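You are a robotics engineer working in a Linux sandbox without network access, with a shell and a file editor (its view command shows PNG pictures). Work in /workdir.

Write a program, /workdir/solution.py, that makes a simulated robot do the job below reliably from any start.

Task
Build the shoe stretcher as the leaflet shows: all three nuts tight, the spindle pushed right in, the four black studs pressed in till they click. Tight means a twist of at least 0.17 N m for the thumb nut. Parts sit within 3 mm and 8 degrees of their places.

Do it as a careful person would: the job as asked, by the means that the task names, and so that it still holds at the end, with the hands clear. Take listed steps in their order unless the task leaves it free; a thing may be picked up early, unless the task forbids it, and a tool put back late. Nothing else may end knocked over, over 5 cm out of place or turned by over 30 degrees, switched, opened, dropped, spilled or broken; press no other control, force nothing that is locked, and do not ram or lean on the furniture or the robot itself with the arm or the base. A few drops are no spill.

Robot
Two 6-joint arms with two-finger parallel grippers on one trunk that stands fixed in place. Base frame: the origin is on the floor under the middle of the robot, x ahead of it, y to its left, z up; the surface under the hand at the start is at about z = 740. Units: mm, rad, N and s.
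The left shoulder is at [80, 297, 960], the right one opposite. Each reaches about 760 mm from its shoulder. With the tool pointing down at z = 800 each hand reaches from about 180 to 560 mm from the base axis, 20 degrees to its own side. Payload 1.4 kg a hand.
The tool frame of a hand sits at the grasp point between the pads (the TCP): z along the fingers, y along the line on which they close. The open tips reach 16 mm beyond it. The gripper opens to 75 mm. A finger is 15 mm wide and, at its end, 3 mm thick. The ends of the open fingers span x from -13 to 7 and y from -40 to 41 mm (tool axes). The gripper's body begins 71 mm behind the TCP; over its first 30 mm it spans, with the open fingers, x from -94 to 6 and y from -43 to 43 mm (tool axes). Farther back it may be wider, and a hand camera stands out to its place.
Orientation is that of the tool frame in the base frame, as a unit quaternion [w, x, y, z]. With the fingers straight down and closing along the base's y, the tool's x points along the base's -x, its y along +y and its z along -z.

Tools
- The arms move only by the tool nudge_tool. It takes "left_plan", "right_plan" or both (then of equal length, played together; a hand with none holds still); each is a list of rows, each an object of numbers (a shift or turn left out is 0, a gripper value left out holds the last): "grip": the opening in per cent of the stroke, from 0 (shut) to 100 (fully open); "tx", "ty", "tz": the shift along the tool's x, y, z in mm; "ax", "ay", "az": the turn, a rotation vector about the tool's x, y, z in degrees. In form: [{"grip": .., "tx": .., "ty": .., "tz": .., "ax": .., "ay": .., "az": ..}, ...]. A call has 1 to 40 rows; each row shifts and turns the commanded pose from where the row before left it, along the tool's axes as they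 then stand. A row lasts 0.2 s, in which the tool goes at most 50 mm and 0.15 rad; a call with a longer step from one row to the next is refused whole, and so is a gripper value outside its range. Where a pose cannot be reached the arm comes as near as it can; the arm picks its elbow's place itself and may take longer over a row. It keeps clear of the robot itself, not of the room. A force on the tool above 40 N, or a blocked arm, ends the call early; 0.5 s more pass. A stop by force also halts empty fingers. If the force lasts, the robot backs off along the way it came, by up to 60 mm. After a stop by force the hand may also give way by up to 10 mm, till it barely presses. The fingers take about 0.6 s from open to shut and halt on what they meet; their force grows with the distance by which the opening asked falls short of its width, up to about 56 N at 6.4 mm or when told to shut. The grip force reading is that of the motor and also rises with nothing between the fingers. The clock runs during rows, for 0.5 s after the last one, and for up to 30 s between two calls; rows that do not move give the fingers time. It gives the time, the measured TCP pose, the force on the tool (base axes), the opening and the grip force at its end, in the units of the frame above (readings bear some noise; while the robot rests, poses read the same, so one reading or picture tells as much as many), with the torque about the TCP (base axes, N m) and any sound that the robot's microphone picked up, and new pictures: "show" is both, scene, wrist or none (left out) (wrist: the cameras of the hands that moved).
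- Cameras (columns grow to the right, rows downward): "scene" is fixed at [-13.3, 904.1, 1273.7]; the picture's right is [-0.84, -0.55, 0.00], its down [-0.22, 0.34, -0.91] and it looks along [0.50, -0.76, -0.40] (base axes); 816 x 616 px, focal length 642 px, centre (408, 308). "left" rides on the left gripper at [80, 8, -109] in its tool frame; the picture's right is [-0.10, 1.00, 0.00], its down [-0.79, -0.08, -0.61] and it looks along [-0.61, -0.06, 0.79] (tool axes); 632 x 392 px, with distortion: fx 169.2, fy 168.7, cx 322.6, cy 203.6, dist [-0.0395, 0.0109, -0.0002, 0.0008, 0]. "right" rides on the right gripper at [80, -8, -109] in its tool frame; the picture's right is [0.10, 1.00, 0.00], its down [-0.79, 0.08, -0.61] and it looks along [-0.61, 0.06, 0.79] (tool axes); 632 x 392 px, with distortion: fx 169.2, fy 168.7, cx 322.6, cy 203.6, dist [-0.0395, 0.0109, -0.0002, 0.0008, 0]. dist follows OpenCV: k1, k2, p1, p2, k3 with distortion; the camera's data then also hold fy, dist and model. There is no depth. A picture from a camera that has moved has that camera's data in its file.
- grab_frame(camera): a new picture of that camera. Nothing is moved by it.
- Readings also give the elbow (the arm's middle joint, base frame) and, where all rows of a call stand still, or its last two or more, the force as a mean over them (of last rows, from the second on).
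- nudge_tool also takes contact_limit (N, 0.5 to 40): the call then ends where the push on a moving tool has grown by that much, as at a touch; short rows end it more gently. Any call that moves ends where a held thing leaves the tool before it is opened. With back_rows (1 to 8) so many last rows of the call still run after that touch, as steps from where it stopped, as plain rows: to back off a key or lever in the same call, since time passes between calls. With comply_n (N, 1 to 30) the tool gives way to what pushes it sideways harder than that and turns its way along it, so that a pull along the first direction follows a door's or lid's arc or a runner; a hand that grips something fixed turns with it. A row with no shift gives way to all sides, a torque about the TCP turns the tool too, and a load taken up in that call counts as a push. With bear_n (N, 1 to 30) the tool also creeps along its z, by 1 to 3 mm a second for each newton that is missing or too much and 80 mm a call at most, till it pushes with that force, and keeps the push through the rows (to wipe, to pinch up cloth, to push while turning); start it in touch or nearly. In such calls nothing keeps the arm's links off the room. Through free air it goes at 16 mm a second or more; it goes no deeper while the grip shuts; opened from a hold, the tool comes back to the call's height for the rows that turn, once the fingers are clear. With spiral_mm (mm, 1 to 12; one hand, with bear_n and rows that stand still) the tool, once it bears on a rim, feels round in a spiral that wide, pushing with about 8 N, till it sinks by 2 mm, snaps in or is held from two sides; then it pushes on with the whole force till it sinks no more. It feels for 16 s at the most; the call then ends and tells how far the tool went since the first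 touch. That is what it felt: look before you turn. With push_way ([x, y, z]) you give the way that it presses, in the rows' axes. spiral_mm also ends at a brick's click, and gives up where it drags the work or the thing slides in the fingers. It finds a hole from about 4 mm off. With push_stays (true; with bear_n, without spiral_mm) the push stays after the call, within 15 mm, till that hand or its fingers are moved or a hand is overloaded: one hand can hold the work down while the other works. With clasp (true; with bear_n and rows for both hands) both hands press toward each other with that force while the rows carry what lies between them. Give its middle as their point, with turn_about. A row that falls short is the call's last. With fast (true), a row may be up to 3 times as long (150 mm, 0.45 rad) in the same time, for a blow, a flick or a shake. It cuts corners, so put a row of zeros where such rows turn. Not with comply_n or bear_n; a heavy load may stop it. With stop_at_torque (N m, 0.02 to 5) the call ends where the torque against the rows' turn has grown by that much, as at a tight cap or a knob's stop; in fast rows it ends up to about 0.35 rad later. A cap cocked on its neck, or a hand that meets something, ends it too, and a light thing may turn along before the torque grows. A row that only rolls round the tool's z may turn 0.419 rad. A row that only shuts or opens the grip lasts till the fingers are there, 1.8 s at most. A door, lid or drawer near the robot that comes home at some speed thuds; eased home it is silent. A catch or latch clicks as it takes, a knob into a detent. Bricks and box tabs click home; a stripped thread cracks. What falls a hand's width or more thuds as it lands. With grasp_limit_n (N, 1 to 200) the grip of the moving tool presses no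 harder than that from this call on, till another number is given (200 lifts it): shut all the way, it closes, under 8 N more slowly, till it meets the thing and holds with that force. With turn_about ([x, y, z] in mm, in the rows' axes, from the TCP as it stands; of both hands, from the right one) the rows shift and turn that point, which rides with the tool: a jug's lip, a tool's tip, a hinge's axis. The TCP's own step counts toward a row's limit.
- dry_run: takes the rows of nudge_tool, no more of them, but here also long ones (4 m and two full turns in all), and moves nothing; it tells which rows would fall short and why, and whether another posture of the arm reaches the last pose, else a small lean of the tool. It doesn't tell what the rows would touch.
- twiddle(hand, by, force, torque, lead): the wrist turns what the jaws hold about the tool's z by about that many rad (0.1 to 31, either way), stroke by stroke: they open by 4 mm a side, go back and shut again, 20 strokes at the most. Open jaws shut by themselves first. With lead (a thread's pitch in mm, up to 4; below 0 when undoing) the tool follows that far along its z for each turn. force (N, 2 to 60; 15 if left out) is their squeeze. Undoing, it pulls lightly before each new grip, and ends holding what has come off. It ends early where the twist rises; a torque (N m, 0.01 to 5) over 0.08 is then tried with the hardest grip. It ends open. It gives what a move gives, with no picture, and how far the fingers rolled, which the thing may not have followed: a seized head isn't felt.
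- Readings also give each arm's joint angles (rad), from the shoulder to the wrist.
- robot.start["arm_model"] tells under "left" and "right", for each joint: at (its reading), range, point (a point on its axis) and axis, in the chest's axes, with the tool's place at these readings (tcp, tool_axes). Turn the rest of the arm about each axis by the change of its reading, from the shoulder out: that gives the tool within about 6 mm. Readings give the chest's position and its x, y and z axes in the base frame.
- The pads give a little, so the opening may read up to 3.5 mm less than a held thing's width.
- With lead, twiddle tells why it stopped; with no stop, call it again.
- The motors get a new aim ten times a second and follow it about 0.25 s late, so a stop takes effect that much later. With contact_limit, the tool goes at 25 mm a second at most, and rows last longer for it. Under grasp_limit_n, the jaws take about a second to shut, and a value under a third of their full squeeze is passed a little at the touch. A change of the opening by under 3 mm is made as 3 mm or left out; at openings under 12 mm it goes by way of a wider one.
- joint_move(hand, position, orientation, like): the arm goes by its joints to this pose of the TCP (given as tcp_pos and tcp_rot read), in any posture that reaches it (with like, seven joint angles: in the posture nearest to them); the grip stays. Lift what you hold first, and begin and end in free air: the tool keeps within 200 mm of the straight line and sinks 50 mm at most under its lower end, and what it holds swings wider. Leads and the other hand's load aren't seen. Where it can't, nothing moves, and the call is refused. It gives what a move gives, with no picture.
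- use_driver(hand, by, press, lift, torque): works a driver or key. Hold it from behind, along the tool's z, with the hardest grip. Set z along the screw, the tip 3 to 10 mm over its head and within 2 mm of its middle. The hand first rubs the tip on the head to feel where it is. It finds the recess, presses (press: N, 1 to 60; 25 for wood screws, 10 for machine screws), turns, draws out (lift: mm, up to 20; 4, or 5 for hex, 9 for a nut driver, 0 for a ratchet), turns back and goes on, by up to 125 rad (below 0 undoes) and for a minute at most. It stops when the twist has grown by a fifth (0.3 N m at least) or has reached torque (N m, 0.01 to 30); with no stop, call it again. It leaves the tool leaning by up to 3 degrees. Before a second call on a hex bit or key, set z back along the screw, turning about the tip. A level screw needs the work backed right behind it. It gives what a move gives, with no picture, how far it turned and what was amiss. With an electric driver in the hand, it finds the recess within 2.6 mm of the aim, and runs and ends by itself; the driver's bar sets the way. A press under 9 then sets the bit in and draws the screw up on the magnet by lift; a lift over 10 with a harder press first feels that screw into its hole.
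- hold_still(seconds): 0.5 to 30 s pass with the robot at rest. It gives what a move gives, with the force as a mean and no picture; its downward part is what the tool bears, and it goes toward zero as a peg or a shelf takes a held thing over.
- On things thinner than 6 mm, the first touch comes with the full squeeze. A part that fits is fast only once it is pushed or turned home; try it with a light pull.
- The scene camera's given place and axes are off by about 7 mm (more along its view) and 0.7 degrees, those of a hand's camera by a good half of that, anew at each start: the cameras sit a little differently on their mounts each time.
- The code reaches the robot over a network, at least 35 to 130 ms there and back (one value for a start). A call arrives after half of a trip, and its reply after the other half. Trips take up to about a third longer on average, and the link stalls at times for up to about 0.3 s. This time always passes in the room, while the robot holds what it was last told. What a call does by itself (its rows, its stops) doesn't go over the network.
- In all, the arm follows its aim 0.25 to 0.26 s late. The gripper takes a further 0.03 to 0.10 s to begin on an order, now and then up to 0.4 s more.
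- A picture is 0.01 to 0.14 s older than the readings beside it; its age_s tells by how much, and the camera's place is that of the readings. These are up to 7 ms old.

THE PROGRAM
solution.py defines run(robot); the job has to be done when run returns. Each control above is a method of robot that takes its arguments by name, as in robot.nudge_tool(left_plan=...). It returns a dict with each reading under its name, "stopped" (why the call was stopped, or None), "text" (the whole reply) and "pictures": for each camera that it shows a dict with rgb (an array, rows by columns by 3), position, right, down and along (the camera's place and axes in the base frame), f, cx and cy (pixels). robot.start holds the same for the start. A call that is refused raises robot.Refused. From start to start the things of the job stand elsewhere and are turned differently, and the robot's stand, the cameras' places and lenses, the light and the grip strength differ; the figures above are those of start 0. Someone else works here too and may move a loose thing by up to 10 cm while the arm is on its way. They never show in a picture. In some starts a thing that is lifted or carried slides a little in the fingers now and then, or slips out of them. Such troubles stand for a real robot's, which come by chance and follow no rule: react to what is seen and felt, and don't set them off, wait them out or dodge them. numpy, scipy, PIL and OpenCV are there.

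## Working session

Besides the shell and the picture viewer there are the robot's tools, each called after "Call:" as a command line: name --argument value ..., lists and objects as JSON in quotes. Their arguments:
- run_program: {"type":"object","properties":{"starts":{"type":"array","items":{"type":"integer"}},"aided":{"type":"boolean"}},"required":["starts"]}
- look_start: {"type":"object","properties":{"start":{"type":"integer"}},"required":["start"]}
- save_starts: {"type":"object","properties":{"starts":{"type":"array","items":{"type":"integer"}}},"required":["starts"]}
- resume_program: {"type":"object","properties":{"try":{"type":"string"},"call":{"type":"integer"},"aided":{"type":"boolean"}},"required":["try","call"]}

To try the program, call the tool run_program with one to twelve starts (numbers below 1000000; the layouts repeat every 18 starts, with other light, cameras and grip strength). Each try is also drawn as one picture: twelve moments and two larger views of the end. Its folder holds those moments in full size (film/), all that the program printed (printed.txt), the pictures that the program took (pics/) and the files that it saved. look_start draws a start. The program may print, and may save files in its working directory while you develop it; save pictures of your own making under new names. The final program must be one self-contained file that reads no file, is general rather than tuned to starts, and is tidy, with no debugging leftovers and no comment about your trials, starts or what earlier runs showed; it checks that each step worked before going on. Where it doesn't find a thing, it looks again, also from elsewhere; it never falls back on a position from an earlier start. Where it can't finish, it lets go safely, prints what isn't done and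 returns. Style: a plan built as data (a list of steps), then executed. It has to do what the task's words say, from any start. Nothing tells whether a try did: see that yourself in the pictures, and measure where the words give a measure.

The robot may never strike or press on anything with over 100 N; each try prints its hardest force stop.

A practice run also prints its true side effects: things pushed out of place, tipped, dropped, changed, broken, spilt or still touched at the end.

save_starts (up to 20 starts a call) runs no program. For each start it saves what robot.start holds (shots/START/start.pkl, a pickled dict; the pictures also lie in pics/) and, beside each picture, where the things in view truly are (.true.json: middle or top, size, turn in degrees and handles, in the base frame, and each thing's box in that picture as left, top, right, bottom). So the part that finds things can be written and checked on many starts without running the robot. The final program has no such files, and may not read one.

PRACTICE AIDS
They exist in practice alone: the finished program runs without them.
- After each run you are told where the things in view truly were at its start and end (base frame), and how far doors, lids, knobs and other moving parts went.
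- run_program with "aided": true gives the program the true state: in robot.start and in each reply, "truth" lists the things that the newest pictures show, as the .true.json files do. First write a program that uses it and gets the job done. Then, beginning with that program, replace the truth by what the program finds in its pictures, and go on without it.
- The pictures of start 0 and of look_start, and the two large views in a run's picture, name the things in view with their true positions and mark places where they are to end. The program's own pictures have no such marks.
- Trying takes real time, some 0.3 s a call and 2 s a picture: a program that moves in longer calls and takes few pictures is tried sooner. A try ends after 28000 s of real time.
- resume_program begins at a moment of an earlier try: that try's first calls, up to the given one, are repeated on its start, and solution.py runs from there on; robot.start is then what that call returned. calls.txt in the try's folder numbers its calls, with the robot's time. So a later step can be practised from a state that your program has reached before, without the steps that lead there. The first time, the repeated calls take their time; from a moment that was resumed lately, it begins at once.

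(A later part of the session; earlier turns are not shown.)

```bash
cd /workdir/src; cat p9_build.py
```

```text
# ---------------------------------------------------------------- building

@dataclass
class Seat:
    """A part's place in the frame's axes, and heights above it: where the part first meets the work, where the
    fingers let go, and where it then rests. The seat moves with the toe blocks named as its guides. A pocket has
    a corner, given as a direction, into which the part is slid. A part that is hidden in its seat is tapped down
    with the forces given as taps; one that clicks is pressed until it does."""
    kind: str
    place: np.ndarray
    entry: float
    release: float = 0.0
    rest: float = 0.0
    pivot: tuple = (0, 0, 0)
    guides: tuple = ()
    corner: tuple = None
    taps: list = ()
    clicks: bool = False
    way_out: tuple = (0, 0, 1)


TOE_PLACES = {"left toe": shift(80, 22, 4), "right toe": shift(80, -22, 4)}
PECKS = [(r * np.cos(2.4 * k), r * np.sin(2.4 * k), 0.8 * r * np.sin(1.7 * k)) for k in range(25) for r in [0.35 * k ** 0.5]]
BORE_PECKS = sorted((np.array([3 * i, 3 * j + 1.5 * (i % 2)]) for i in range(-2, 3) for j in range(-3, 4)),
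                    key=lambda peck: norm((peck - (0, 0.5)) * (1.3, 1)))[1:18]
HEEL_MOUTH, TRAIL = -178, 6.5
PRESSES = [(0, 0, -newtons) for newtons in (19, 25, 30)]
RUBS = [(x, y, -4) for x, y in ((2.5, 0), (-2.5, 0), (0, 2.5), (0, -2.5), (0, 0))]
FORWARD_RUBS = [rub for rub in RUBS if rub[0] >= 0]
FINGERTIP, NUT_GRIP, NUT_OPENING, NUT_PRESS = 16, 20.5, 32, -16 * Z
TIGHT, SLIPPING, SPINDLE_PUSH, SLIDE_PUSH = 0.31, 0.23, 4, 1.2


class Builder(Bench):
    """The operations that put the stretcher together."""

    def spot(self, seat):
        frame, place = self.frame(), seat.place.copy()
        guided = [t.local @ inverse(TOE_PLACES[t.kind]) @ place for t in frame.riders() if t.kind in seat.guides]
        place[:2, 3] = np.mean(guided or [place], axis=0)[:2, 3]
        return frame.pose() @ place

    def offset(self, thing, seat):
        """How far a thing's pivot is from where it is to end, in the frame's axes."""
        return carry(inverse(self.spot(seat)), carry(thing.pose(), seat.pivot)) - seat.pivot

    def homes(self):
        yield from super().homes()
        if self.seat and self.world.named("frame"):
            seat = self.seat
            heights = np.arange(seat.rest, seat.entry + 2, max(3, seat.entry / 18))
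            yield seat.kind, self.frame(), [self.spot(seat) @ shift(*np.multiply(seat.way_out, h)) for h in heights]

    def occupant(self, seat):
        self.seat = seat
        self.complete()
        return next((t for t in self.frame().riders() if t.kind == seat.kind and norm(self.offset(t, seat)[1:2]) < 5
                     and (t.kind == "spindle" or norm(self.offset(t, seat)[:2]) < 5)), None)

    def sight(self, hand, *things):
        """Sees how the frame and the hand's load now lie."""
        frame = self.frame()
        seen = hand.look(frame, *filter(None, [*things, hand.load]))
        if seen[0] is False and frame.score < 0.35:
            self.world.lose(frame)
            raise Trouble("the frame has been moved")

    def bring_to(self, seat, stations):
        """Gives the hand that holds a part for this seat, and the turn of the part that it is to keep."""
        twins = SHAPES[seat.kind].twins()
        hand, goal = self.bring(lambda: self.nearest(seat.kind, self.spot(seat)[:3, 3]),
                                lambda: [[self.spot(seat) @ T @ twin for T in stations] for twin in twins])
        return hand, min(twins, key=lambda twin: gap_between(self.spot(seat) @ twin, goal[0])[1])

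    def press(self, hand, seat, tool, forces):
        """Pushes at a tool pose with these forces, given in the frame's axes, or until a click; then eases off
        without pulling. Gives how far above the pose the tool has got."""
        for force in forces:
            hand.go([tool], 5, force=self.spot(seat)[:3, :3] @ force)
            if seat.clicks and self.world.clicked:
                break
        height = hand.pose()[2, 3] - tool[2, 3]
        hand.go([shift(z=min(height, 0)) @ tool], 10, force=-2 * Z)
        return height

    def insert(self, seat):
        """Lowers a part onto its seat. Where it lands on a rim, it is raised and tried again."""
        hand, twin = self.bring_to(seat, [shift(z=seat.release), shift(z=seat.entry)])
        thing, drift, height = hand.load, np.zeros(3), seat.entry
        lowest = seat.release - (1 if seat.release > seat.rest else 5)

        def tool(height, aside=shift()):
            return self.spot(seat) @ shift(*height * Z - drift) @ aside @ twin @ inverse(thing.local)

        def go(pace, *tools, force=(0, 0, 0)):
            if not hand.go(tools, pace, force=self.spot(seat)[:3, :3] @ force):
                raise Trouble(f"the hand cannot follow with the {seat.kind}")
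            return self.offset(thing, seat)

        def look():
            self.frame().unsettle(self.frame().play(1, 1.5))
            self.sight(hand)
            return self.offset(thing, seat)[2]

        self.move(hand, tool(height + 16))
        self.sight(hand)
        go(4, tool(height + 6))
        self.sight(hand)
        drift += 0.75 * (self.offset(thing, seat) - (height + 6) * Z)
        for attempt, (x, y, yaw) in enumerate(PECKS):
            aim, aside = height - 7, shift(x, y) @ spin(Z, yaw, seat.pivot)
            if attempt % 6 == 5:
                go(5, tool(height + 8))
                hand.reset_aim()
                self.sight(hand)
            if seat.corner and height > seat.entry - 3:
                way = unit(seat.corner) * (1, (-1) ** attempt, 1)
                lean, square = spin(np.cross(Z, way), 7), spin(Z, yaw)
                back = shift(*-4.5 * way) @ lean @ square
                go(4, tool(height + 8), tool(height + 6, back), tool(height - 3, back))
                go(3, tool(height - 2, lean @ square), tool(height - 4, square), force=2.2 * way - Z)
                go(4, tool(aim))
                height = look()
            else:
                *landed, height = go(5, *[tool(height + 8), tool(height + 5, aside)][:2 * attempt], tool(aim, aside))
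                drift[:2] += 0.3 * (np.array(landed) - (x, y)) * (height > aim + 4.5)
            if seat.clicks:
                if height < seat.entry - 1.8:
                    self.press(hand, seat, tool(1, aside), PRESSES[:2])
                    if self.world.clicked or (look() < 2.5 and norm(self.offset(thing, seat)[:2]) < 2):
                        return hand, twin
                height = seat.entry
                continue
            while height < max(aim + 4.5, seat.release + 2.5) and aim > lowest:
                aim = max(min(height - 16, aim - 4), lowest)
                height = go(5, tool(aim))[2]
            if height < seat.release + 2.5:
                return hand, twin
        raise Trouble(f"the {seat.kind} did not go in")

    def leave(self, hand, seat, twin):
        """Lets go of a part in its seat; True if it is seen to be right down."""
        thing, frame = hand.load, self.frame()
        self.let_go(hand, 8)
        thing.place(self.spot(seat) @ shift(z=seat.rest) @ twin, scatter(0.7, 0.7), frame)
        frame.unsettle(frame.play(1, 1))
        if seat.taps:
            return seat.clicks and self.world.clicked
        self.sight(hand)
        poses = [self.spot(seat) @ shift(z=height) @ twin for height in np.arange(seat.rest, seat.entry + 2, 3)]
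        if not self.world.choose(hand, hand.view, thing, poses, scatter(1, 0.6)):
            self.world.lose(thing)
            raise Trouble(f"the {seat.kind} is not on its seat")
        return self.offset(thing, seat)[2] < seat.rest + 2

    def tap(self, seat):
        """Presses on a part in its seat with the closed fingertips; True if it is then right down."""
        thing = self.occupant(seat)
        top, terrain = thing.shape.vertices[:, 2].max() + FINGERTIP, self.terrain(thing)

        def tool(yaw, height):
            return tool_pose(carry(self.spot(seat), Z * (top + height)), yaw)

        def cost(hand, yaw):
            reach = reach_cost(hand, np.array([tool(yaw, -15), tool(yaw, 30)])).max()
            turn = gap_between(hand.pose(), tool(yaw, 0))[1] / 90
            return reach + turn + min(terrain.cost(0, tool(yaw, 1), 0), 5) + hand.parked + self.whim(1)[0]

        hand, yaw = min(itertools.product(self.hands, range(0, 360, 15)), key=lambda option: cost(*option))
        self.move(hand, tool(yaw, self.offset(thing, seat)[2] + 14), 0)
        self.sight(hand)
        hand.ease(tool(yaw, seat.rest - 9), 4)
        height = carry(inverse(self.spot(seat)), hand.pose()[:3, 3])[2] - top
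        if height > -5.5:
            height += self.press(hand, seat, tool(yaw, height), seat.taps)
        hand.go([tool(yaw, height + 3), tool(yaw, height + 30)], 10)
        self.frame().unsettle(self.frame().play(1, 2))
        if height < -5.5:
            self.world.lose(thing)
            raise Trouble(f"the {seat.kind} is not on its seat")
        down = height < seat.rest + (4 if seat.corner else 2.3)
        thing.local = shift(z=(not down) * (height - self.offset(thing, seat)[2])) @ thing.local
        return self.world.clicked if seat.clicks else down

    def fit(self, seat):
        """Puts a part on its seat. One that is there but cannot be pressed down is taken off and put on anew."""
        self.world.clicked &= self.setbacks > 0
        thing = self.occupant(seat)
        if not self.frame().riders() and not self.at_site():
            self.lay_frame()
        elif self.overhangs() or not (self.setbacks % 2 or seat.clicks):
            self.straighten()
        if thing and (seat.clicks and self.world.clicked or self.tap(seat)):
            return
        if thing:
            thing.place(thing.pose(), scatter(1, 1))
        hand, twin = self.insert(seat)
        if not self.leave(hand, seat, twin) and not self.tap(seat):
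            raise Trouble(f"the {seat.kind} did not go right down")

    def slide_in(self, seat):
        """Pushes a part to the end of its channel, with the edge of the closed fingers low on its back."""
        self.complete()
        if self.world.named(seat.kind)[0].holder is not self.frame():
            self.fit(seat)
        thing = self.world.named(seat.kind)[0]
        back, start, terrain = thing.shape.vertices[:, 0].min(), -12 - 3 * self.setbacks, self.terrain(thing)
        tip = shift(7, 0, FINGERTIP)

        def tool(yaw, x, height=0):
            return self.spot(seat) @ shift(back + x, 0, 7 + height) @ spin(Y, -10) @ tool_pose((0, 0, 0), yaw) @ inverse(tip)

        def cost(hand, yaw):
            tools = np.array([tool(yaw, start, 45), tool(yaw, start), tool(yaw, 0)])
            return (reach_cost(hand, tools) + np.minimum(terrain.cost(0, tools, 0), 5)).max() + abs(yaw - 180) / 30

        self.straighten()
        hand, yaw = min(itertools.product(self.hands, range(130, 231, 10)), key=lambda option: cost(*option))
        self.move(hand, tool(yaw, start, 45), 0)
        self.sight(hand)
        hand.go([tool(yaw, start)], 8)
        self.sight(hand)
        hand.go([tool(yaw, 0)], 3, force=SLIDE_PUSH * self.spot(seat)[:3, 0])
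        self.frame().unsettle(self.frame().play(1, 2))
        self.sight(hand)
        x, _, height = (inverse(self.spot(seat)) @ hand.pose() @ tip)[:3, 3] - (back, 0, 7)
        hand.go([tool(yaw, -8), tool(yaw, -8, 45)], 8)
        if x < -2.5 or height > 12:
            raise Trouble(f"the {seat.kind} did not slide home")
        thing.place(self.spot(seat) @ thing.shape.alike(np.eye(4), thing.local), scatter(0.7, 0.7), self.frame())

    def stroke_for(self, seat):
        """The hand that can turn a nut farthest at one go, and the tool's yaws along that stroke."""
        centre, options = carry(self.spot(seat), Z * NUT_GRIP), []
        for hand, span in itertools.product(self.hands, (200, 160, 120, 80)):
            for middle in (0, 60, -60):
                yaws = hand.bearing(centre) + middle + np.linspace(span / 2, -span / 2, span // 20 + 1)
                cost = reach_cost(hand, np.array([tool_pose(centre + Z * z, yaw) for yaw in yaws for z in (-15, 30)]))
                gap = platform_gap(np.array([hand.reading_for(tool_pose(centre, yaw), NUT_PRESS) for yaw in yaws])).min()
                cost = cost.mean() - span / 40 + 0.5 * hand.parked + max(15 - gap, 0) / 4 + 2 * self.whim(1)[0]
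                options.append((cost, len(options), hand, yaws))
        cost, _, hand, yaws = min(options)
        if np.isinf(cost):
            raise Trouble("a nut is out of reach")
        return hand, yaws

    def tighten(self, seat):
        """Spins a nut down stroke by stroke, and tightens it while pressing the frame onto the table."""
        self.fit(seat)
        nut, (hand, yaws) = self.occupant(seat), self.stroke_for(seat)

        def tool(yaw, lower=0.0):
            return tool_pose(carry(self.spot(seat), Z * (height + NUT_GRIP - lower)), yaw)

        height = self.offset(nut, seat)[2]
        self.move(hand, tool(yaws[0], -25), NUT_OPENING)
        for _ in range(round(7 * 360 / np.ptp(yaws))):
            hand.reset_aim()
            self.frame().unsettle(self.frame().play(1.5, 1.5))
            nut.unsettle(scatter(0.1, (0.1, 0.1, 0.3)))
            self.sight(hand, nut)
            if self.overhangs():
                raise Trouble("the frame has turned over the table's edge")
            height = max(self.offset(nut, seat)[2], 0)
            hand.go([tool(yaws[0])], 6)
            free_strokes = int((height - 0.7) * 360 / np.ptp(yaws))
            for _ in range(np.clip(free_strokes, 1, 4)):
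                if free_strokes > 0:
                    hand.drive([hand.aim] + [hand.reading_for(tool(yaw, 1.5)) for yaw in yaws[1:]], 60, 0, fast=True)
                elif self.bear_and_turn(hand, tool, yaws):
                    return self.let_go(hand, 10)
                if abs(hand.opening + 1 - PINCHES["nut"][0].width) > 4:
                    raise Trouble("the fingers are not round the nut")
                if free_strokes < 1:
                    hand.grip(NUT_OPENING)
                sunk = min(np.ptp(yaws) / 360, height)
                nut.local, height = shift(z=-sunk) @ nut.local, height - sunk
                way_back = [hand.reading_for(tool(yaw, -1)) for yaw in yaws[-2::-1]]
                hand.drive([hand.aim, *way_back], 60, NUT_OPENING, fast=True)
        raise Trouble("a nut did not get tight")

    @staticmethod
    def bear_and_turn(hand, tool, yaws):
        """One stroke under pressure, in small steps once it meets resistance; True if the nut is tight."""
        def turn(pace, *yaws, **options):
            if not hand.go([tool(yaw, 1) for yaw in yaws], pace, force=NUT_PRESS, **options) and not hand.stopped:
                raise Trouble("the hand cannot follow the nut round")

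        hand.drive([hand.aim, hand.reading_for(tool(yaws[0], 1), NUT_PRESS)], 8, 0)
        turn(30, *yaws[1:], stop_at_torque=0.1)
        yaw, twists = (yaw_of(hand.pose() @ DOWN) - yaws.mean() + 180) % 360 - 180 + yaws.mean(), [0, 0, hand.torque[2]]
        if yaw > yaws[-1] + 5:
            turn(8, yaw)
        while not (tight := twists[-1] >= TIGHT or min(twists[-3:]) >= SLIPPING) and yaw > yaws[-1] + 5:
            yaw = max(yaw - (16 if twists[-1] < 0.12 else 8), yaws[-1])
            turn(20, yaw)
            twists.append(hand.torque[2])
        hand.drive([hand.reading_for(tool(yaw + 2.5, 1), NUT_PRESS), hand.reading_for(tool(yaw + 2.5))], 8)
        return tight

    def watcher(self, hand):
        """Takes the free hand to where it sees the frame's toe end, and gives it."""
        for other, T in self.viewpoints(carry(self.frame().pose(), (150, 0, 0)), 1):
            other.travel(T, self.terrain(), 75)
            return other
        return hand

    def watch(self, watcher):
        """Follows the frame, which the work may have pushed about."""
        frame = self.frame()
        frame.unsettle(frame.play(1, 4))
        if watcher.look(frame) == [False]:
            self.world.track(watcher, watcher.view, frame, (20, 40))

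    def feed(self, hand, watcher, seat, twin, depths, raised=0.0):
        """Pushes the spindle along its bore to these distances from home; True if it got to all of them.
        Where its tip catches, it is drawn back and tried a little aside, unless the frame has been pushed too far."""
        spindle, aside = hand.load, np.array([0, raised])

        def push(*stations):
            hand.go([self.spot(seat) @ shift(*station) @ twin @ inverse(spindle.local) for station in stations], 8)
            self.watch(watcher)
            reached = self.offset(spindle, seat)[0]
            hand.anchor = self.frame() if reached > HEEL_MOUTH else None
            return reached

        for depth in depths:
            reached, pecks = push((depth, *aside)), [aside + peck for peck in BORE_PECKS]
            while reached < depth - TRAIL:
                back, probe = (reached - 14, *aside), min(reached + 2 * TRAIL, depth)
                if not pecks or not self.at_site((70, 30)):
                    push(back)
                    return False
                aside = pecks.pop(0)
                reached = push(back, (back[0], *aside), (probe, *aside))
                if probe - TRAIL < reached < depth - TRAIL:
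                    reached = push((depth, *aside))
            aside = aside / 2
        return True

    def push_spindle(self, seat):
        """Feeds the spindle through the heel by its rod, then pushes it home by its handle."""
        begun = self.occupant(seat)
        self.straighten((45, 20) if self.setbacks % 2 else (20, 7))
        if not begun:
            hand, twin = self.bring_to(seat, [shift(-196), shift(-89)])
            spindle = hand.load
            self.move(hand, self.spot(seat) @ shift(-196, 0, 20) @ twin @ inverse(spindle.local))
            watcher = self.watcher(hand)
            self.watch(watcher)
            hand.go([self.spot(seat) @ shift(-196, 0, up) @ twin @ inverse(spindle.local) for up in (12, 1.5)], 5)
            self.sight(hand)
            self.feed(hand, watcher, seat, twin, (-170, -89), 1.5)
            if not hand.anchor:
                raise Trouble("the spindle did not go into the heel block")
            self.let_go(hand, 20)
        spindle = self.occupant(seat)
        spindle.local = spindle.shape.alike(spindle.local, np.eye(4))
        hand = self.seize(spindle, self.spot(seat))
        hand.look(self.frame(), spindle)
        watcher = self.watcher(hand)
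        self.watch(watcher)
        depths = [depth for depth in (-40, -1) if depth > self.offset(spindle, seat)[0]]
        if self.feed(hand, watcher, seat, np.eye(4), depths):
            home, way = self.spot(seat) @ inverse(spindle.local), self.spot(seat)[:3, 0]
            hand.go([shift(z=up) @ home for up in (0, 4, -4, 2, 0)], 3, force=SPINDLE_PUSH * way)
            hand.go([hand.pose()], 6, force=way)
            self.watch(watcher)
        self.let_go(hand, 14)
        depth = min(self.offset(spindle, seat)[0], 0)
        spindle.place(self.spot(seat) @ shift(depth), scatter(0.5, (2, 0.5, 0.5)), self.frame())
        self.frame().unsettle(self.frame().play(2, 5))
        self.sight(hand, spindle)
        if self.offset(spindle, seat)[0] < -1.5:
            raise Trouble("the spindle is not right in")


# ---------------------------------------------------------------- the plan

TOES = {"right toe": -1, "left toe": 1}


def toe_seat(kind, side):
    return Seat(kind, TOE_PLACES[kind], 47, pivot=(TOE_HOLE[0], side * TOE_HOLE[1], 0))


def pocket_seat(kind, x, entry, release, corner, taps):
    return Seat(kind, shift(x, 0, 4), entry, release, guides=tuple(TOES), corner=corner, taps=taps)


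def nut_seat(x, y, z):
    return Seat("nut", shift(x, y, z), 12, 6, 6)


def stud_seat(toe, side, x, y, z):
    return Seat("stud", TOE_PLACES[toe] @ shift(x, side * y, z - 6), 6, 1.5, guides=(toe,), taps=PRESSES, clicks=True)


BEARING_SEAT = pocket_seat("bearing", 27.3, 31, 13, (1, 2, 0), FORWARD_RUBS)
PLAN = [
    ("look over the table", Builder.survey),
    ("lay the frame", Builder.lay_frame),
    *((f"fit the {toe} block", Builder.fit, toe_seat(toe, side)) for toe, side in TOES.items()),
    ("fit the wedge", Builder.fit, pocket_seat("wedge", 71, 36, 10, (-1, 1, 0), RUBS)),
    ("fit the bearing", Builder.fit, BEARING_SEAT),
    ("slide the bearing home", Builder.slide_in, BEARING_SEAT),
    ("fit the heel block", Builder.fit, Seat("heel", shift(-92.1, 0, 4), 46, pivot=(2.1, 13.5, 0))),
    ("fit the link plate", Builder.fit, Seat("link", shift(27, 0, 35), 16, 10, taps=RUBS)),
    ("tighten the right nut", Builder.tighten, nut_seat(27, -24, 39)),
    ("tighten the left nut", Builder.tighten, nut_seat(27, 24, 39)),
    ("tighten the heel nut", Builder.tighten, nut_seat(-90, 13.5, 38)),
    ("push the spindle in", Builder.push_spindle, Seat("spindle", shift(-47, 0, 18.3), 170, way_out=(-1, 0, 0))),
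    *((f"press the {row} stud into the {toe} block", Builder.fit, stud_seat(toe, side, *socket))
      for row, socket in zip(("rear", "front"), TOE_SOCKETS) for toe, side in TOES.items()),
]
ATTEMPTS = 8


def carry_out(builder, name, operation, *details):
    """Does one step, beginning it again after each setback. True when it is done."""
    for builder.setbacks in range(ATTEMPTS):
        try:
            if builder.setbacks:
                builder.recover()
            operation(builder, *details)
            print(f"Done: {name}.")
            return True
        except Exception as trouble:
            print(f"Setback ({name}): {trouble}.")
    return False


def run(robot):
    builder = Builder(robot)
    for number, step in enumerate(PLAN):
        if not carry_out(builder, *step):
            print("Not done:", "; ".join(name for name, *_ in PLAN[number:]))
            break
    builder.withdraw()
```

```bash
cd /workdir/src; cat p7_hand.py; cat p8_job.py
```

```text
# ---------------------------------------------------------------- moving

ELBOW = 3


class Hand(Arm):
    """Moves one arm. Goals are true poses; the aim is the commanded pose, in the arm's own reckoning.
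    A load that sticks in another thing, its anchor, must not be carried off."""

    def __init__(self, world, name, robot):
        super().__init__(world, name)
        self.robot, self.parked, self.creep, self.steady = robot, False, 0, True
        self.load, self.fits, self.anchor = None, False, None
        self.take_in(robot.start)
        self.read(robot.start)
        self.aim = self.reading
        self.find_mount(robot.start["pictures"][name])

    def take_in(self, reply):
        self.text, self.stopped = reply.get("text") or "", reply.get("stopped")
        self.joints = reply[f"{self.name}_joint angles"]

    def call(self, control, aim, **options):
        """Uses a control of the robot to get to an aim. False if the move was stopped or fell short."""
        try:
            reply = getattr(self.robot, control)(**options)
        except self.robot.Refused as refusal:
            raise Trouble(f"the robot refused a move: {refusal}") from None
        elbow = self.joints[ELBOW]
        self.take_in(reply)
        for arm in self.world.arms:
            arm.read(reply)
        self.steady = self.joints[ELBOW] > 0.9 or abs(self.joints[ELBOW] - elbow) < 0.1
        for sound in re.findall(r"\b(snap|click|pop)", "".join(re.findall("heard.*", self.text))):
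            self.world.clicked = sound != "pop"
        done = not self.stopped and "out of reach" not in self.text
        self.aim, self.creep = (aim, self.creep + 1) if done else (self.reading, np.inf)
        if self.load and ("left the tool" in self.text or self.opening < 1.5):
            raise Trouble(f"the {self.drop().kind} slipped out")
        if not done and control == "nudge_tool" and not self.stopped:
            self.reset_aim()
        return done

    def drop(self):
        """Notes that the hand no longer has its load."""
        thing, self.load = self.load, None
        self.world.lose(thing)
        return thing

    def reset_aim(self):
        """The command creeps from call to call and is only roughly known after a stop; a joint move sets it anew."""
        if self.creep > 4:
            with contextlib.suppress(Trouble):
                self.call("joint_move", self.aim, hand=self.name, position=self.aim[:3, 3].tolist(), like=list(self.joints),
                          orientation=np.roll(Rotation.from_matrix(self.aim[:3, :3]).as_quat(), 1).tolist())
                self.creep = 0

    def rows(self, aims, pace, degrees_a_row):
        """Rows that lead through the aims, each with the aim at which it ends. A stretched arm is moved slowly."""
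        here = self.aim
        for aim in aims:
            mm, degrees = gap_between(here, aim)
            qa, qb = (arm_joints(self.side, T, 0.2) for T in (here, aim))
            swing = max(np.abs(qb - qa)[:3].max() / (0.02 + pace / 350),
                        abs(np.log((qb[2] - STRAIGHT_ELBOW) / (qa[2] - STRAIGHT_ELBOW))) / 0.13)
            count, start = max(1, int(np.ceil(max(mm / pace, degrees / degrees_a_row, swing) - 1e-6))), here
            for k in range(1, count + 1):
                there = blend(start, aim, k / count)
                move = move_of(inverse(here) @ there) / np.repeat([DEG, 1], 3)
                yield dict(zip(("ax", "ay", "az", "tx", "ty", "tz"), move.round(4).tolist())), there
                here = there

    def drive(self, aims, pace, opening=None, **options):
        """Goes through aims at so many mm a row. False if it was stopped on the way."""
        steps = list(self.rows(aims, pace, 24 if options.get("fast") else min(8.4, pace / 2)))
        if opening is not None:
            steps[0][0]["grip"] = float(np.clip(opening / 0.75, 0, 100))
        for first in range(0, len(steps), 40):
            part = steps[first:first + 40]
            if not self.call("nudge_tool", part[-1][1], **{f"{self.name}_plan": [row for row, _ in part]}, **options):
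                return False
        return True

    def go(self, goals, pace, opening=None, force=(0, 0, 0), **options):
        return self.drive([self.reading_for(T, force) for T in goals], pace, opening, **options)

    def ease(self, goal, pace):
        """Goes on down to a goal, allowing for how far the tool now trails its command sideways."""
        lag = np.clip(self.aim[:3, 3] - self.reading[:3, 3], -2, 2) * (0.8, 0.8, 0)
        return self.drive([shift(*lag) @ self.reading_for(goal)], pace)

    def rise(self, mm, pace=14):
        self.drive([shift(z=mm) @ self.aim], pace)

    def grip(self, opening, **options):
        self.drive([self.aim], 1, opening, **options)

    def sweep(self, A, B):
        """Poses from A to B along which the joints turn evenly and the height changes evenly."""
        qa, qb = arm_joints(self.side, A), arm_joints(self.side, B)
        count = int(max(np.abs(qb - qa).max() / 0.068, gap_between(A, B)[0] / 18)) + 1
        path = np.array([arm_chain(self.side, q)[6] for q in np.linspace(qa, qb, count + 1)])
        path[:, 2, 3] = np.linspace(A[2, 3], B[2, 3], count + 1)
        path[0], path[-1] = A, B
        return path

    def drawn_in(self, T):
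        """The tool upright and near the shoulder, on the same bearing and with the same roll."""
        q = arm_joints(self.side, T)
        place = arm_base(self.side) + (360 * np.cos(q[0]), 360 * np.sin(q[0]), -110)
        return tool_pose(place, (q[0] + np.clip(q[5], -1.6, 1.6)) / DEG)

    def path_to(self, goal, terrain, opening, roundabout):
        """A path that keeps the hand and its load above the terrain, and above low things that it does not show."""
        here, paths = self.pose(), []
        margin, floor = (13, 32) if self.load else (24, 48)
        points = [finger_probes(opening), finger_probes(self.opening), BODY_PROBES]
        points += [carry(self.load.local, self.load.shape.laden(self.load.load()).probes)] if self.load else []
        points = np.vstack(points)
        for stations in ([here, self.drawn_in(here), self.drawn_in(goal), goal], [here, goal])[:2 - roundabout]:
            path = np.vstack([self.sweep(A, B) for A, B in zip(stations, stations[1:])])
            needed = np.maximum(terrain.depth(2, path, points) + margin + 30 * bool(self.world.lost), 0)
            apart = np.abs(np.arange(len(path))[:, None] - np.arange(len(path)))
            low = TABLE + floor - carry_each(path, points)[..., 2].min(1)
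            needed = np.maximum(needed, low * (np.minimum(apart[0], apart[-1]) > 2))
            lifts = (needed - 8 * np.maximum(apart - 2, 0)).max(1).clip(0)
            path[:, 2, 3] += lifts
            q = arm_joints(self.side, path)
            beyond = np.maximum(JOINT_LOW - q, q - JOINT_HIGH).clip(0).max()
            path = [path[0]] * (1 + (lifts[0] > 8)) + [*path[2:-1:2]] + [path[-1]] * (1 + (lifts[-1] > 8)) + [goal]
            paths.append((len(path) + lifts.max() / 5 + 500 * beyond, path))
        return min(paths, key=lambda entry: entry[0])[1]

    def travel(self, goal, terrain, opening=None):
        self.parked = False
        for attempt in range(3):
            self.reset_aim()
            path = self.path_to(goal, terrain, self.opening if opening is None else opening, attempt > 0)
            if self.go(path, 45, opening) or gap_between(self.pose(), goal)[0] < 12:
                return
        raise Trouble(f"the {self.name} hand did not get to its goal")

    def snapshot(self):
        """A picture from the hand's camera. A stretched arm is first given time to come to rest."""
        if not self.steady:
            self.call("hold_still", self.aim, seconds=float(np.clip(5 * (1 - self.joints[ELBOW]), 0.5, 2.5)))
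        return self.world.view(self, self.robot.grab_frame(camera=self.name)["pictures"][self.name])

    def look(self, *wanted):
        """Updates the things near the camera; tells for each wanted one whether it is about where it should be."""
        world, view = self.world, self.snapshot()
        near = [(norm(t.middle() - view.pose[:3, 3]), t) for t in world.things
                if t.kind in LOOKS and not t.holder and t not in wanted and view.inside(view.project(t.middle()))]
        for distance, thing in sorted(near, key=lambda entry: entry[0] / np.sqrt(entry[1].shape.radius))[:4]:
            if distance < 400:
                world.track(self, view, thing, ())
        for thing in wanted:
            thing.unsettle(thing.play(0.3, 0.5))
        self.view = view
        return [world.track(self, view, thing) for thing in wanted]


# ---------------------------------------------------------------- the bench

SURVEY = (((400, 120, 920), -15, 20), ((450, 380, 920), 10, 28), ((330, 300, 900), 0, 8))
ASIDE, AT_REST = ((230, 500, 950), 40, 0), ((300, 270, 1000), -20, 0)
FIXTURES, PARTS = ("leaflet", "board", "rack"), [kind for kind in LOOKS if kind not in ("board", "rack")]
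GENTLE_GRIP, FULL_GRIP = 25, 200
WORK_ZONE, SPINDLE_LANE = np.array([(-118, -50), (152, 50)]), np.array([(-372, -24), (-110, 24)])


def outside(box_corners, points):
    """How far points lie outside a rectangle."""
    return np.maximum(box_corners[0] - points[..., :2], points[..., :2] - box_corners[1]).max(-1)


class Bench:
    """Finds the things on the table, takes them and puts them down."""

    def __init__(self, robot):
        self.world = World()
        self.hands = self.world.arms = [Hand(self.world, name, robot) for name in SIDES]
        self.table, self.site, self.seat, self.reserved = None, None, None, np.zeros(MAP_SIZE, bool)
        self.setbacks, self.dice = 0, np.random.default_rng(0)

    def whim(self, size):
        """After a setback, a random addition to the costs makes the next attempt a different one."""
        return self.dice.random(size) * 0.6 * self.setbacks

    def terrain(self, but=None):
        return Terrain(self.world.bodies(but))

    def park(self, hand, station=ASIDE):
        if not hand.parked:
            hand.travel(hand.station(*station), self.terrain(hand.load))
            hand.parked = True

    def move(self, hand, goal, opening=None):
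        for other in self.hands:
            if other is not hand:
                self.park(other)
        hand.travel(goal, self.terrain(hand.load), opening)

    def survey_poses(self):
        return [(hand, hand.station(*station)) for hand in self.hands for station in SURVEY]

    def survey(self):
        """Looks over the table from both sides, and charts its edges and the leaflet."""
        shots = []
        for hand, T in self.survey_poses():
            self.move(hand, T, 75)
            shots.append((hand, hand.reading, hand.snapshot()))
            self.world.observe(hand, shots[-1][2], [kind for kind in LOOKS if kind not in ("link", "spindle", "stud")])
            shots[-1][2].blurred.clear()
        for hand, reading, view in shots:
            view.pose = hand.pose_for(reading) @ hand.mount
        bare, white = (chart_colour([view for _, _, view in shots], colour) for colour in (BARE, WHITE))
        self.table, leaflet = table_room(bare), leaflet_pose(bare, white)
        if leaflet is not None and not self.world.named("leaflet"):
            Thing(self.world, "leaflet", leaflet @ shift(y=-8), scatter(0, 0))
        self.complete()

    def viewpoints(self, spot, count):
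        """Hands and tool poses from which a spot is seen well, from different sides."""
        terrain, options, chosen = self.terrain(), [], []
        for hand, turn, tilt, far in itertools.product(self.hands, range(-90, 91, 30), (0, 15, 30, 45), (115, 170)):
            T = tool_pose((*spot[:2], TABLE + 15), hand.bearing(spot) + turn, tilt) @ shift(-30, 0, -far)
            if terrain.depth(2, T, np.vstack([finger_probes(75), BODY_PROBES])) < -20 and not hand.load:
                options.append((reach_cost(hand, T) + abs(turn) / 90 + abs(tilt - 15) / 40 + far / 200, hand, T))
        for cost, hand, T in sorted(options, key=lambda option: option[0]):
            if np.isfinite(cost) and len(chosen) < count and all(gap_between(T, S)[1] > 50 for _, S in chosen):
                chosen.append((hand, T))
        return chosen

    def missing(self):
        """The kinds to look for: parts that are unaccounted for, or what they lie on."""
        world = self.world
        holders = [kind for kind in HOLDERS if not world.named(kind) and (world.loads[kind] or kind == "frame")]
        riding = [kind for holder in holders for kind, _ in world.loads[holder]]
        return holders + [kind for kind in PARTS[1:] if len(world.named(kind)) + riding.count(kind) < COUNTS[kind]]

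    def lookouts(self):
        """Where to look from: around the places where things were lost, then all over the table."""
        for spot in self.world.lost:
            yield from ((*viewpoint, (spot, 220)) for viewpoint in self.viewpoints(spot, 3))
        for x, y in ((380, 0), (380, -260), (380, 260), (620, -250), (620, 0), (620, 250), (620, 470), (240, 130),
                     (240, -130), (350, 470), (400, -470)):
            yield from ((*viewpoint, None) for viewpoint in self.viewpoints(np.array([x, y, TABLE]), 1))
        yield from ((hand, T, None) for hand, T in self.survey_poses() if not hand.load)

    def homes(self):
        """The places made for parts, each as the kind, the holder and the poses that the part may have there."""
        for holder in self.world.things:
            for kind, place in HOLDERS.get(holder.kind, ()):
                yield kind, holder, [holder.pose() @ place]

    def search_homes(self, hand, view):
        for kind, holder, poses in list(self.homes()):
            taken = any(t.kind == kind and norm(t.pose()[:3, 3] - poses[0][:3, 3]) < 10 for t in holder.riders())
            if kind in self.missing() and not taken and norm(poses[0][:3, 3] - view.pose[:3, 3]) < 330:
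                thing = Thing(self.world, kind, poses[0], scatter(1, 1), holder)
                if not self.world.choose(hand, view, thing, poses, scatter(3, 1.5), World.FIND):
                    self.world.forget(thing)

    def search_from(self, hand, T, area):
        """Looks for what is missing: in a place made for it, standing on the table, or fallen."""
        self.move(hand, T, 75)
        world, view = self.world, hand.snapshot()
        if world.lost:
            self.search_homes(hand, view)
        world.observe(hand, view, self.look_alikes(*self.missing()), area=area)
        if world.lost and self.missing():
            known = list(world.things)
            world.observe(hand, view, self.missing(), True, area)
            for thing in [t for t in world.things if t not in known and not t.holder and t.nearest > 260]:
                for hand, T in self.viewpoints(thing.middle(), 1):
                    self.move(hand, T, 75)
                    world.observe(hand, hand.snapshot(), [thing.kind], True, (thing.middle(), 60))
                if thing in world.things and thing.nearest > 260:
                    world.forget(thing)

    def complete(self):
        """Looks around until every part is accounted for."""
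        lookouts = self.lookouts()
        while self.missing():
            hand, T, area = next(lookouts, (None, None, None))
            if not hand:
                raise Trouble(f"not found: {', '.join(self.missing())}")
            with contextlib.suppress(Trouble):
                self.search_from(hand, T, area)
        self.world.lost.clear()

    def look_alikes(self, *kinds):
        """These kinds, and the loose parts that may have been taken for them."""
        colours = {LOOKS[kind].colour for kind in kinds}
        return sorted({*kinds, *(t.kind for t in self.world.things
                                 if t.kind in PARTS and not t.holder and LOOKS[t.kind].colour in colours)})

    def confirm(self, hand, thing):
        """Looks at a thing that is about to be taken; True if it is what and where it was thought to be."""
        world, before = self.world, thing.pose()
        seen = hand.look(*filter(None, [thing.holder]), thing)
        hemmed_in = (thing.holder and seen[0]) or (world.named("frame") and self.on_frame(thing))
        endwise = thing.kind == "nut" and abs(unit(hand.view.pose[:3, 3] - thing.middle()) @ before[:3, 2]) > 0.95
        glaring = thing.kind == "spindle" and seen[-1] is None and not (thing.holder and seen[0] is False)
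        seen[-1] = seen[-1] or glaring or ((hemmed_in or endwise) and thing.score > 0.33)
        if thing.holder and seen[0] is False and not seen[-1]:
            world.lose(thing.holder)
        elif not thing.holder and thing.kind != "frame" and (not seen[-1] or thing.nearest > 240):
            world.observe(hand, hand.view, self.look_alikes(thing.kind), before[2, 2] < 0.9, (thing.middle(), 140))
        if thing in world.things and not seen[-1]:
            world.lose(thing)
        if thing in world.things and thing.kind == "nut" and abs(thing.pose()[2, 2]) > 0.9:
            self.tell_side(hand.view, thing)
        return thing in world.things and np.all(np.array(gap_between(before, thing.pose())) < (14, 8))

    def tell_side(self, view, nut):
        """A nut has much the same outline either way up, but only its upper side is plain.
        Once a nut has gone astray, less is enough to take it for turned over."""
        as_is, over = nut.pose(), nut.pose() @ spin(X, 180, nut.shape.middle)
        upright = max(as_is, over, key=lambda T: T[2, 2])
        roughness = view.roughness(view.refine(nut.shape, upright, on_table(upright, 0, 2)), (5.5, 7, 8.5), 13.6)
        plain = roughness < (0.055 if "nut" in self.world.strays else 0.11)
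        if plain != (upright is as_is):
            nut.place(over, on_table(over, 2, 2))

    def grasp(self, hand, thing, grip):
        """From above the grip, goes down and closes."""
        hand.go([shift(z=9) @ thing.pose() @ grip.tool], 14)
        before, gone = thing.middle(), hand.look(thing) == [False] and thing.score < 0.3
        if gone:
            self.world.lose(thing)
        if gone or norm(thing.middle() - before) > 6:
            raise Trouble(f"the {thing.kind} has been moved")
        tool = thing.pose() @ grip.tool
        hand.ease(shift(z=-1.5) @ tool, 4)
        if hand.pose()[2, 3] > tool[2, 3] + 4:
            raise Trouble(f"the fingers did not get down beside the {thing.kind}")
        skewed = not np.allclose(grip.tool, grip.square)
        hand.grip(0, **{"grasp_limit_n": GENTLE_GRIP} if skewed else {})
        least, most = (-16, 20) if skewed else (-4, 1.6 if thing.kind == "link" else 4)
        if hand.opening < 3:
            self.world.lose(thing)
        if not least < hand.opening + 1 - grip.width < most or hand.opening < 3:
            raise Trouble(f"the fingers did not close properly on the {thing.kind}")
        thing.place(thing.pose(), scatter(2, 1.5), hand)
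        hand.load, hand.fits, hand.anchor = thing, grip.fits, None

    def lift(self, hand, grip):
        """Lifts what was grasped and sees how it lies in the fingers, which square and centre it between them."""
        thing, square = hand.load, inverse(grip.square)
        if thing.kind == "bearing" and (hand.opening > 20.4) != (grip.width > 20.4):
            square, thing.local = square @ spin(Z, 90), thing.local @ spin(Z, 90)
        hand.rise(22, 8)
        if np.allclose(grip.tool, grip.square):
            local = nudge(move_of(thing.local @ inverse(square)) * (0, 1, 0, 1, 0, 1)) @ square
            lever = twist_map(inverse(local))
            thing.place(hand.pose() @ local, lever @ scatter((1.5, 0.7, 2), 0.7) @ lever.T, hand)
            hand.look(thing)
        else:
            hand.look()
            poses = [blend(hand.pose() @ square, thing.pose(), share) for share in (0, 0.3, 0.6, 1)]
            if not self.world.choose(hand, hand.view, thing, poses, scatter(3, 2)):
                self.world.track(hand, hand.view, thing, (10, 20))

    def take(self, find, goals):
        """Picks up the thing that find names, in a grip that leads on to one of the goals. Gives the hand."""
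        for _ in range(7):
            self.complete()
            thing = find()
            routes = Routes(self, thing, goals())
            if not (choice := routes.first()):
                if not routes.hook:
                    self.world.lose(thing)
                    raise Trouble(f"there is no way to bring the {thing.kind}")
                self.rake(thing, *routes.hook)
                continue
            hand, grip, opening = choice
            self.move(hand, self.above(hand, thing.pose() @ grip.tool), opening)
            if self.confirm(hand, thing) and np.isfinite(reach_cost(hand, thing.pose() @ grip.tool)):
                self.grasp(hand, thing, grip)
                self.lift(hand, grip)
                return hand
        raise Trouble("a part was not where it had been seen")

    def rake(self, thing, hand, start, end):
        """Draws a thing nearer with the closed fingers; it then has to be found anew."""
        planned = thing.pose()
        self.move(hand, self.above(hand, start), 60)
        if self.confirm(hand, thing):
            hand.go([shift(z=12) @ thing.pose() @ inverse(planned) @ start], 14, 0)
            hand.look(thing)
            hand.go([thing.pose() @ inverse(planned) @ T for T in (start, end)], 7, force=-Z)
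            hand.rise(40)
            thing.place(shift(*(end - start)[:2, 3]) @ thing.pose(), scatter(10, 10))
            self.world.lose(thing)

    def seize(self, thing, goal):
        """Takes hold of a thing that is to be slid to a goal. Gives the hand."""
        if not (choice := Routes(self, thing, [[thing.pose(), goal]], slid=True).first()):
            raise Trouble(f"there is no way to slide the {thing.kind}")
        hand, grip, opening = choice
        self.move(hand, self.above(hand, thing.pose() @ grip.tool), opening)
        holder = thing.holder
        hand.look(*filter(None, [holder]), thing)
        self.grasp(hand, thing, grip)
        hand.anchor = holder
        return hand

    @staticmethod
    def above(hand, tool):
        """The pose from which to look at a grip."""
        return shift(z=HOVER if np.isfinite(reach_cost(hand, shift(z=HOVER) @ tool)) else 30) @ tool

    def bring(self, find, goals):
        """Takes a thing, by way of stops if need be, until a hand holds it so that it can go to one of the goals."""
        for _ in range(7):
            hand = next((hand for hand in self.hands if hand.load), None) or self.take(find, goals)
            goal, stop = Routes(self, hand.load, goals()).next(hand)
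            if goal:
                return hand, goal
            self.set_down(hand, stop)
            if not goals():
                return None, None
        raise Trouble("a part could not be brought round")

    def put_away(self):
        """Sets down whatever is held."""
        if any(hand.load for hand in self.hands):
            self.bring(None, list)

    def set_down(self, hand, T):
        thing = hand.load
        self.move(hand, shift(z=15) @ T @ inverse(thing.local))
        hand.look(thing)
        hand.go([shift(z=-3.5) @ T @ inverse(thing.local)], 4)
        T = shift(*(thing.middle() - carry(T, thing.shape.middle))[:2]) @ T
        self.let_go(hand, 14)
        thing.place(T, on_table(T, 2, 1.5) + scatter(3, 0.3) * (T[2, 2] < 0.99))
        if hand.look(thing) == [False]:
            self.world.lose(thing)

    def let_go(self, hand, spare):
        """Opens the fingers by so much and rises clear; the load stays where it is."""
        thing, hand.load = hand.load, None
        if thing:
            thing.place(thing.pose(), scatter(1, 1), hand.anchor)
        hand.grip(hand.opening + spare, grasp_limit_n=FULL_GRIP)
        hand.rise(max(mm for mm in (20, 35, 50) if mm == 20 or np.isfinite(reach_cost(hand, shift(z=mm) @ hand.pose()))))

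    def recover(self):
        """After a setback, raises the hands. After every second one, a load is set down to be taken afresh."""
        for hand in self.hands:
            if hand.load and not hand.anchor:
                hand.rise(35, 5)
            elif not hand.parked:
                self.let_go(hand, 12)
        if self.setbacks % 2 == 0 and not any(hand.load and hand.load.kind == "stud" for hand in self.hands):
            self.put_away()

    def withdraw(self):
        """Lets go of everything and takes the hands clear."""
        for action in (self.recover, self.put_away, *(partial(self.park, hand, AT_REST) for hand in self.hands)):
            try:
                action()
            except Exception as trouble:
                print(f"While withdrawing: {trouble}.")

    def choose_site(self):
        """Where the frame is to lie: in easy reach, with a free lane for the spindle and few parts in the way."""
        frame = self.world.named("frame")[0]
        sites = np.array([frame.pose()] + [flat(x, y, yaw) for x in range(280, 461, 10) for y in range(-130, 131, 10)
                                           for yaw in range(-122, -57, 8)])
        yaws = np.arctan2(sites[:, 1, 0], sites[:, 0, 0]) / DEG
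        cost = (norm(sites[:, :2, 3] - (350, 0)) / 90) ** 2 + ((yaws + 90) / 30) ** 2 + self.whim(len(sites))
        cost[0] -= 1.5
        spots = carry_each(sites, np.array([(-90, 13, 0), (27, 24, 0), (27, -24, 0), (112, 16, 0), (112, -16, 0),
                                            (-260, 0, 0), (-150, 0, 0)]))
        reach = np.array([norm((spots - arm_base(side))[..., :2]) for side in SIDES.values()])
        cost += 0.1 * np.maximum(reach - 465, 240 - reach).min(0).clip(0).sum(1) + 0.1 * (285 - spots[..., 0].min(1)).clip(0)
        corners = carry_each(sites, np.array(box(*WORK_ZONE.T.ravel(), 0, 0)))
        cost += 0.3 * (25 - lookup(self.table, corners).min(1)).clip(0)
        back = np.linalg.inv(sites)
        for thing in self.world.things:
            if thing is not frame and not thing.holder:
                points = carry(thing.pose(), thing.shape.laden(thing.load()).probes)
                points = carry_each(back, thin(points[points[:, 2] < TABLE + 60] * (1, 1, 0), 8))
                gap = outside(WORK_ZONE, points).min(1)
                if thing.kind in FIXTURES:
                    gap = np.minimum(gap, outside(SPINDLE_LANE, points).min(1))
                    cost += 0.03 * (35 - gap).clip(0) + 2 * (8 - gap).clip(0)
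                else:
                    cost += np.where(gap < 14, 2.5, 0.04 * (40 - gap).clip(0))
        return sites[cost.argmin()]

    def lay_frame(self):
        """Clears a site and lays the frame there."""
        self.put_away()
        self.complete()
        site = self.site = self.choose_site()
        self.reserved = outside(WORK_ZONE, carry(inverse(site), np.dstack([MAP_POINTS, np.zeros(MAP_SIZE)]))) < 10

        def in_the_way():
            return next((t for t in self.world.things if t.kind in PARTS[1:] and not t.holder and outside(
                WORK_ZONE, carry(inverse(site) @ t.pose(), t.shape.probes)).min() < 12), None)

        while in_the_way():
            thing = in_the_way()
            self.bring(lambda: self.nearest(thing.kind, thing.middle()), list)
        if not self.at_site((8, 6)):
            reserved, self.reserved = self.reserved, np.zeros(MAP_SIZE, bool)
            hand, _ = self.bring(self.frame, lambda: [[site]])
            self.set_down(hand, site)
            self.reserved = reserved
            self.complete()
        if not self.at_site():
            raise Trouble("the frame is not at its site")

    def straighten(self, leeway=(25, 15)):
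        """Slides the frame, with what it carries, back to its site if it has got too far from it."""
        if self.at_site(leeway):
            return
        self.put_away()
        frame = self.frame()
        hand = self.seize(frame, self.site)
        held, hand.load = frame.local, None
        frame.place(frame.pose(), on_table(frame.pose(), 3, 3))
        hand.go([shift(z=1) @ self.site @ inverse(held)], 6)
        T = hand.pose() @ held
        frame.place(flat(*T[:2, 3], yaw_of(T)), on_table(self.site, 3, 3))
        self.let_go(hand, 14)
        if hand.look(frame) == [False]:
            self.world.lose(frame)
            raise Trouble("the frame did not slide along with the hand")

    def at_site(self, leeway=(25, 15)):
        return np.all(np.array(gap_between(self.frame().pose(), self.site)) <= leeway)

    def overhangs(self):
        return not self.at_site() and not lookup(self.table, carry(self.frame().pose(), SHAPES["frame"].vertices)).all()

    def frame(self):
        return self.world.named("frame")[0]

    def on_frame(self, thing):
        return thing.kind != "frame" and outside(WORK_ZONE, carry(inverse(self.frame().pose()), thing.middle())) < -15

    def nearest(self, kind, spot):
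        """Of the parts of a kind that are not yet built in, the nearest to a spot."""
        loose = [t for t in self.world.named(kind) if t.holder not in self.world.named("frame")]
        return min(loose, key=lambda t: norm(t.middle() - spot))
```

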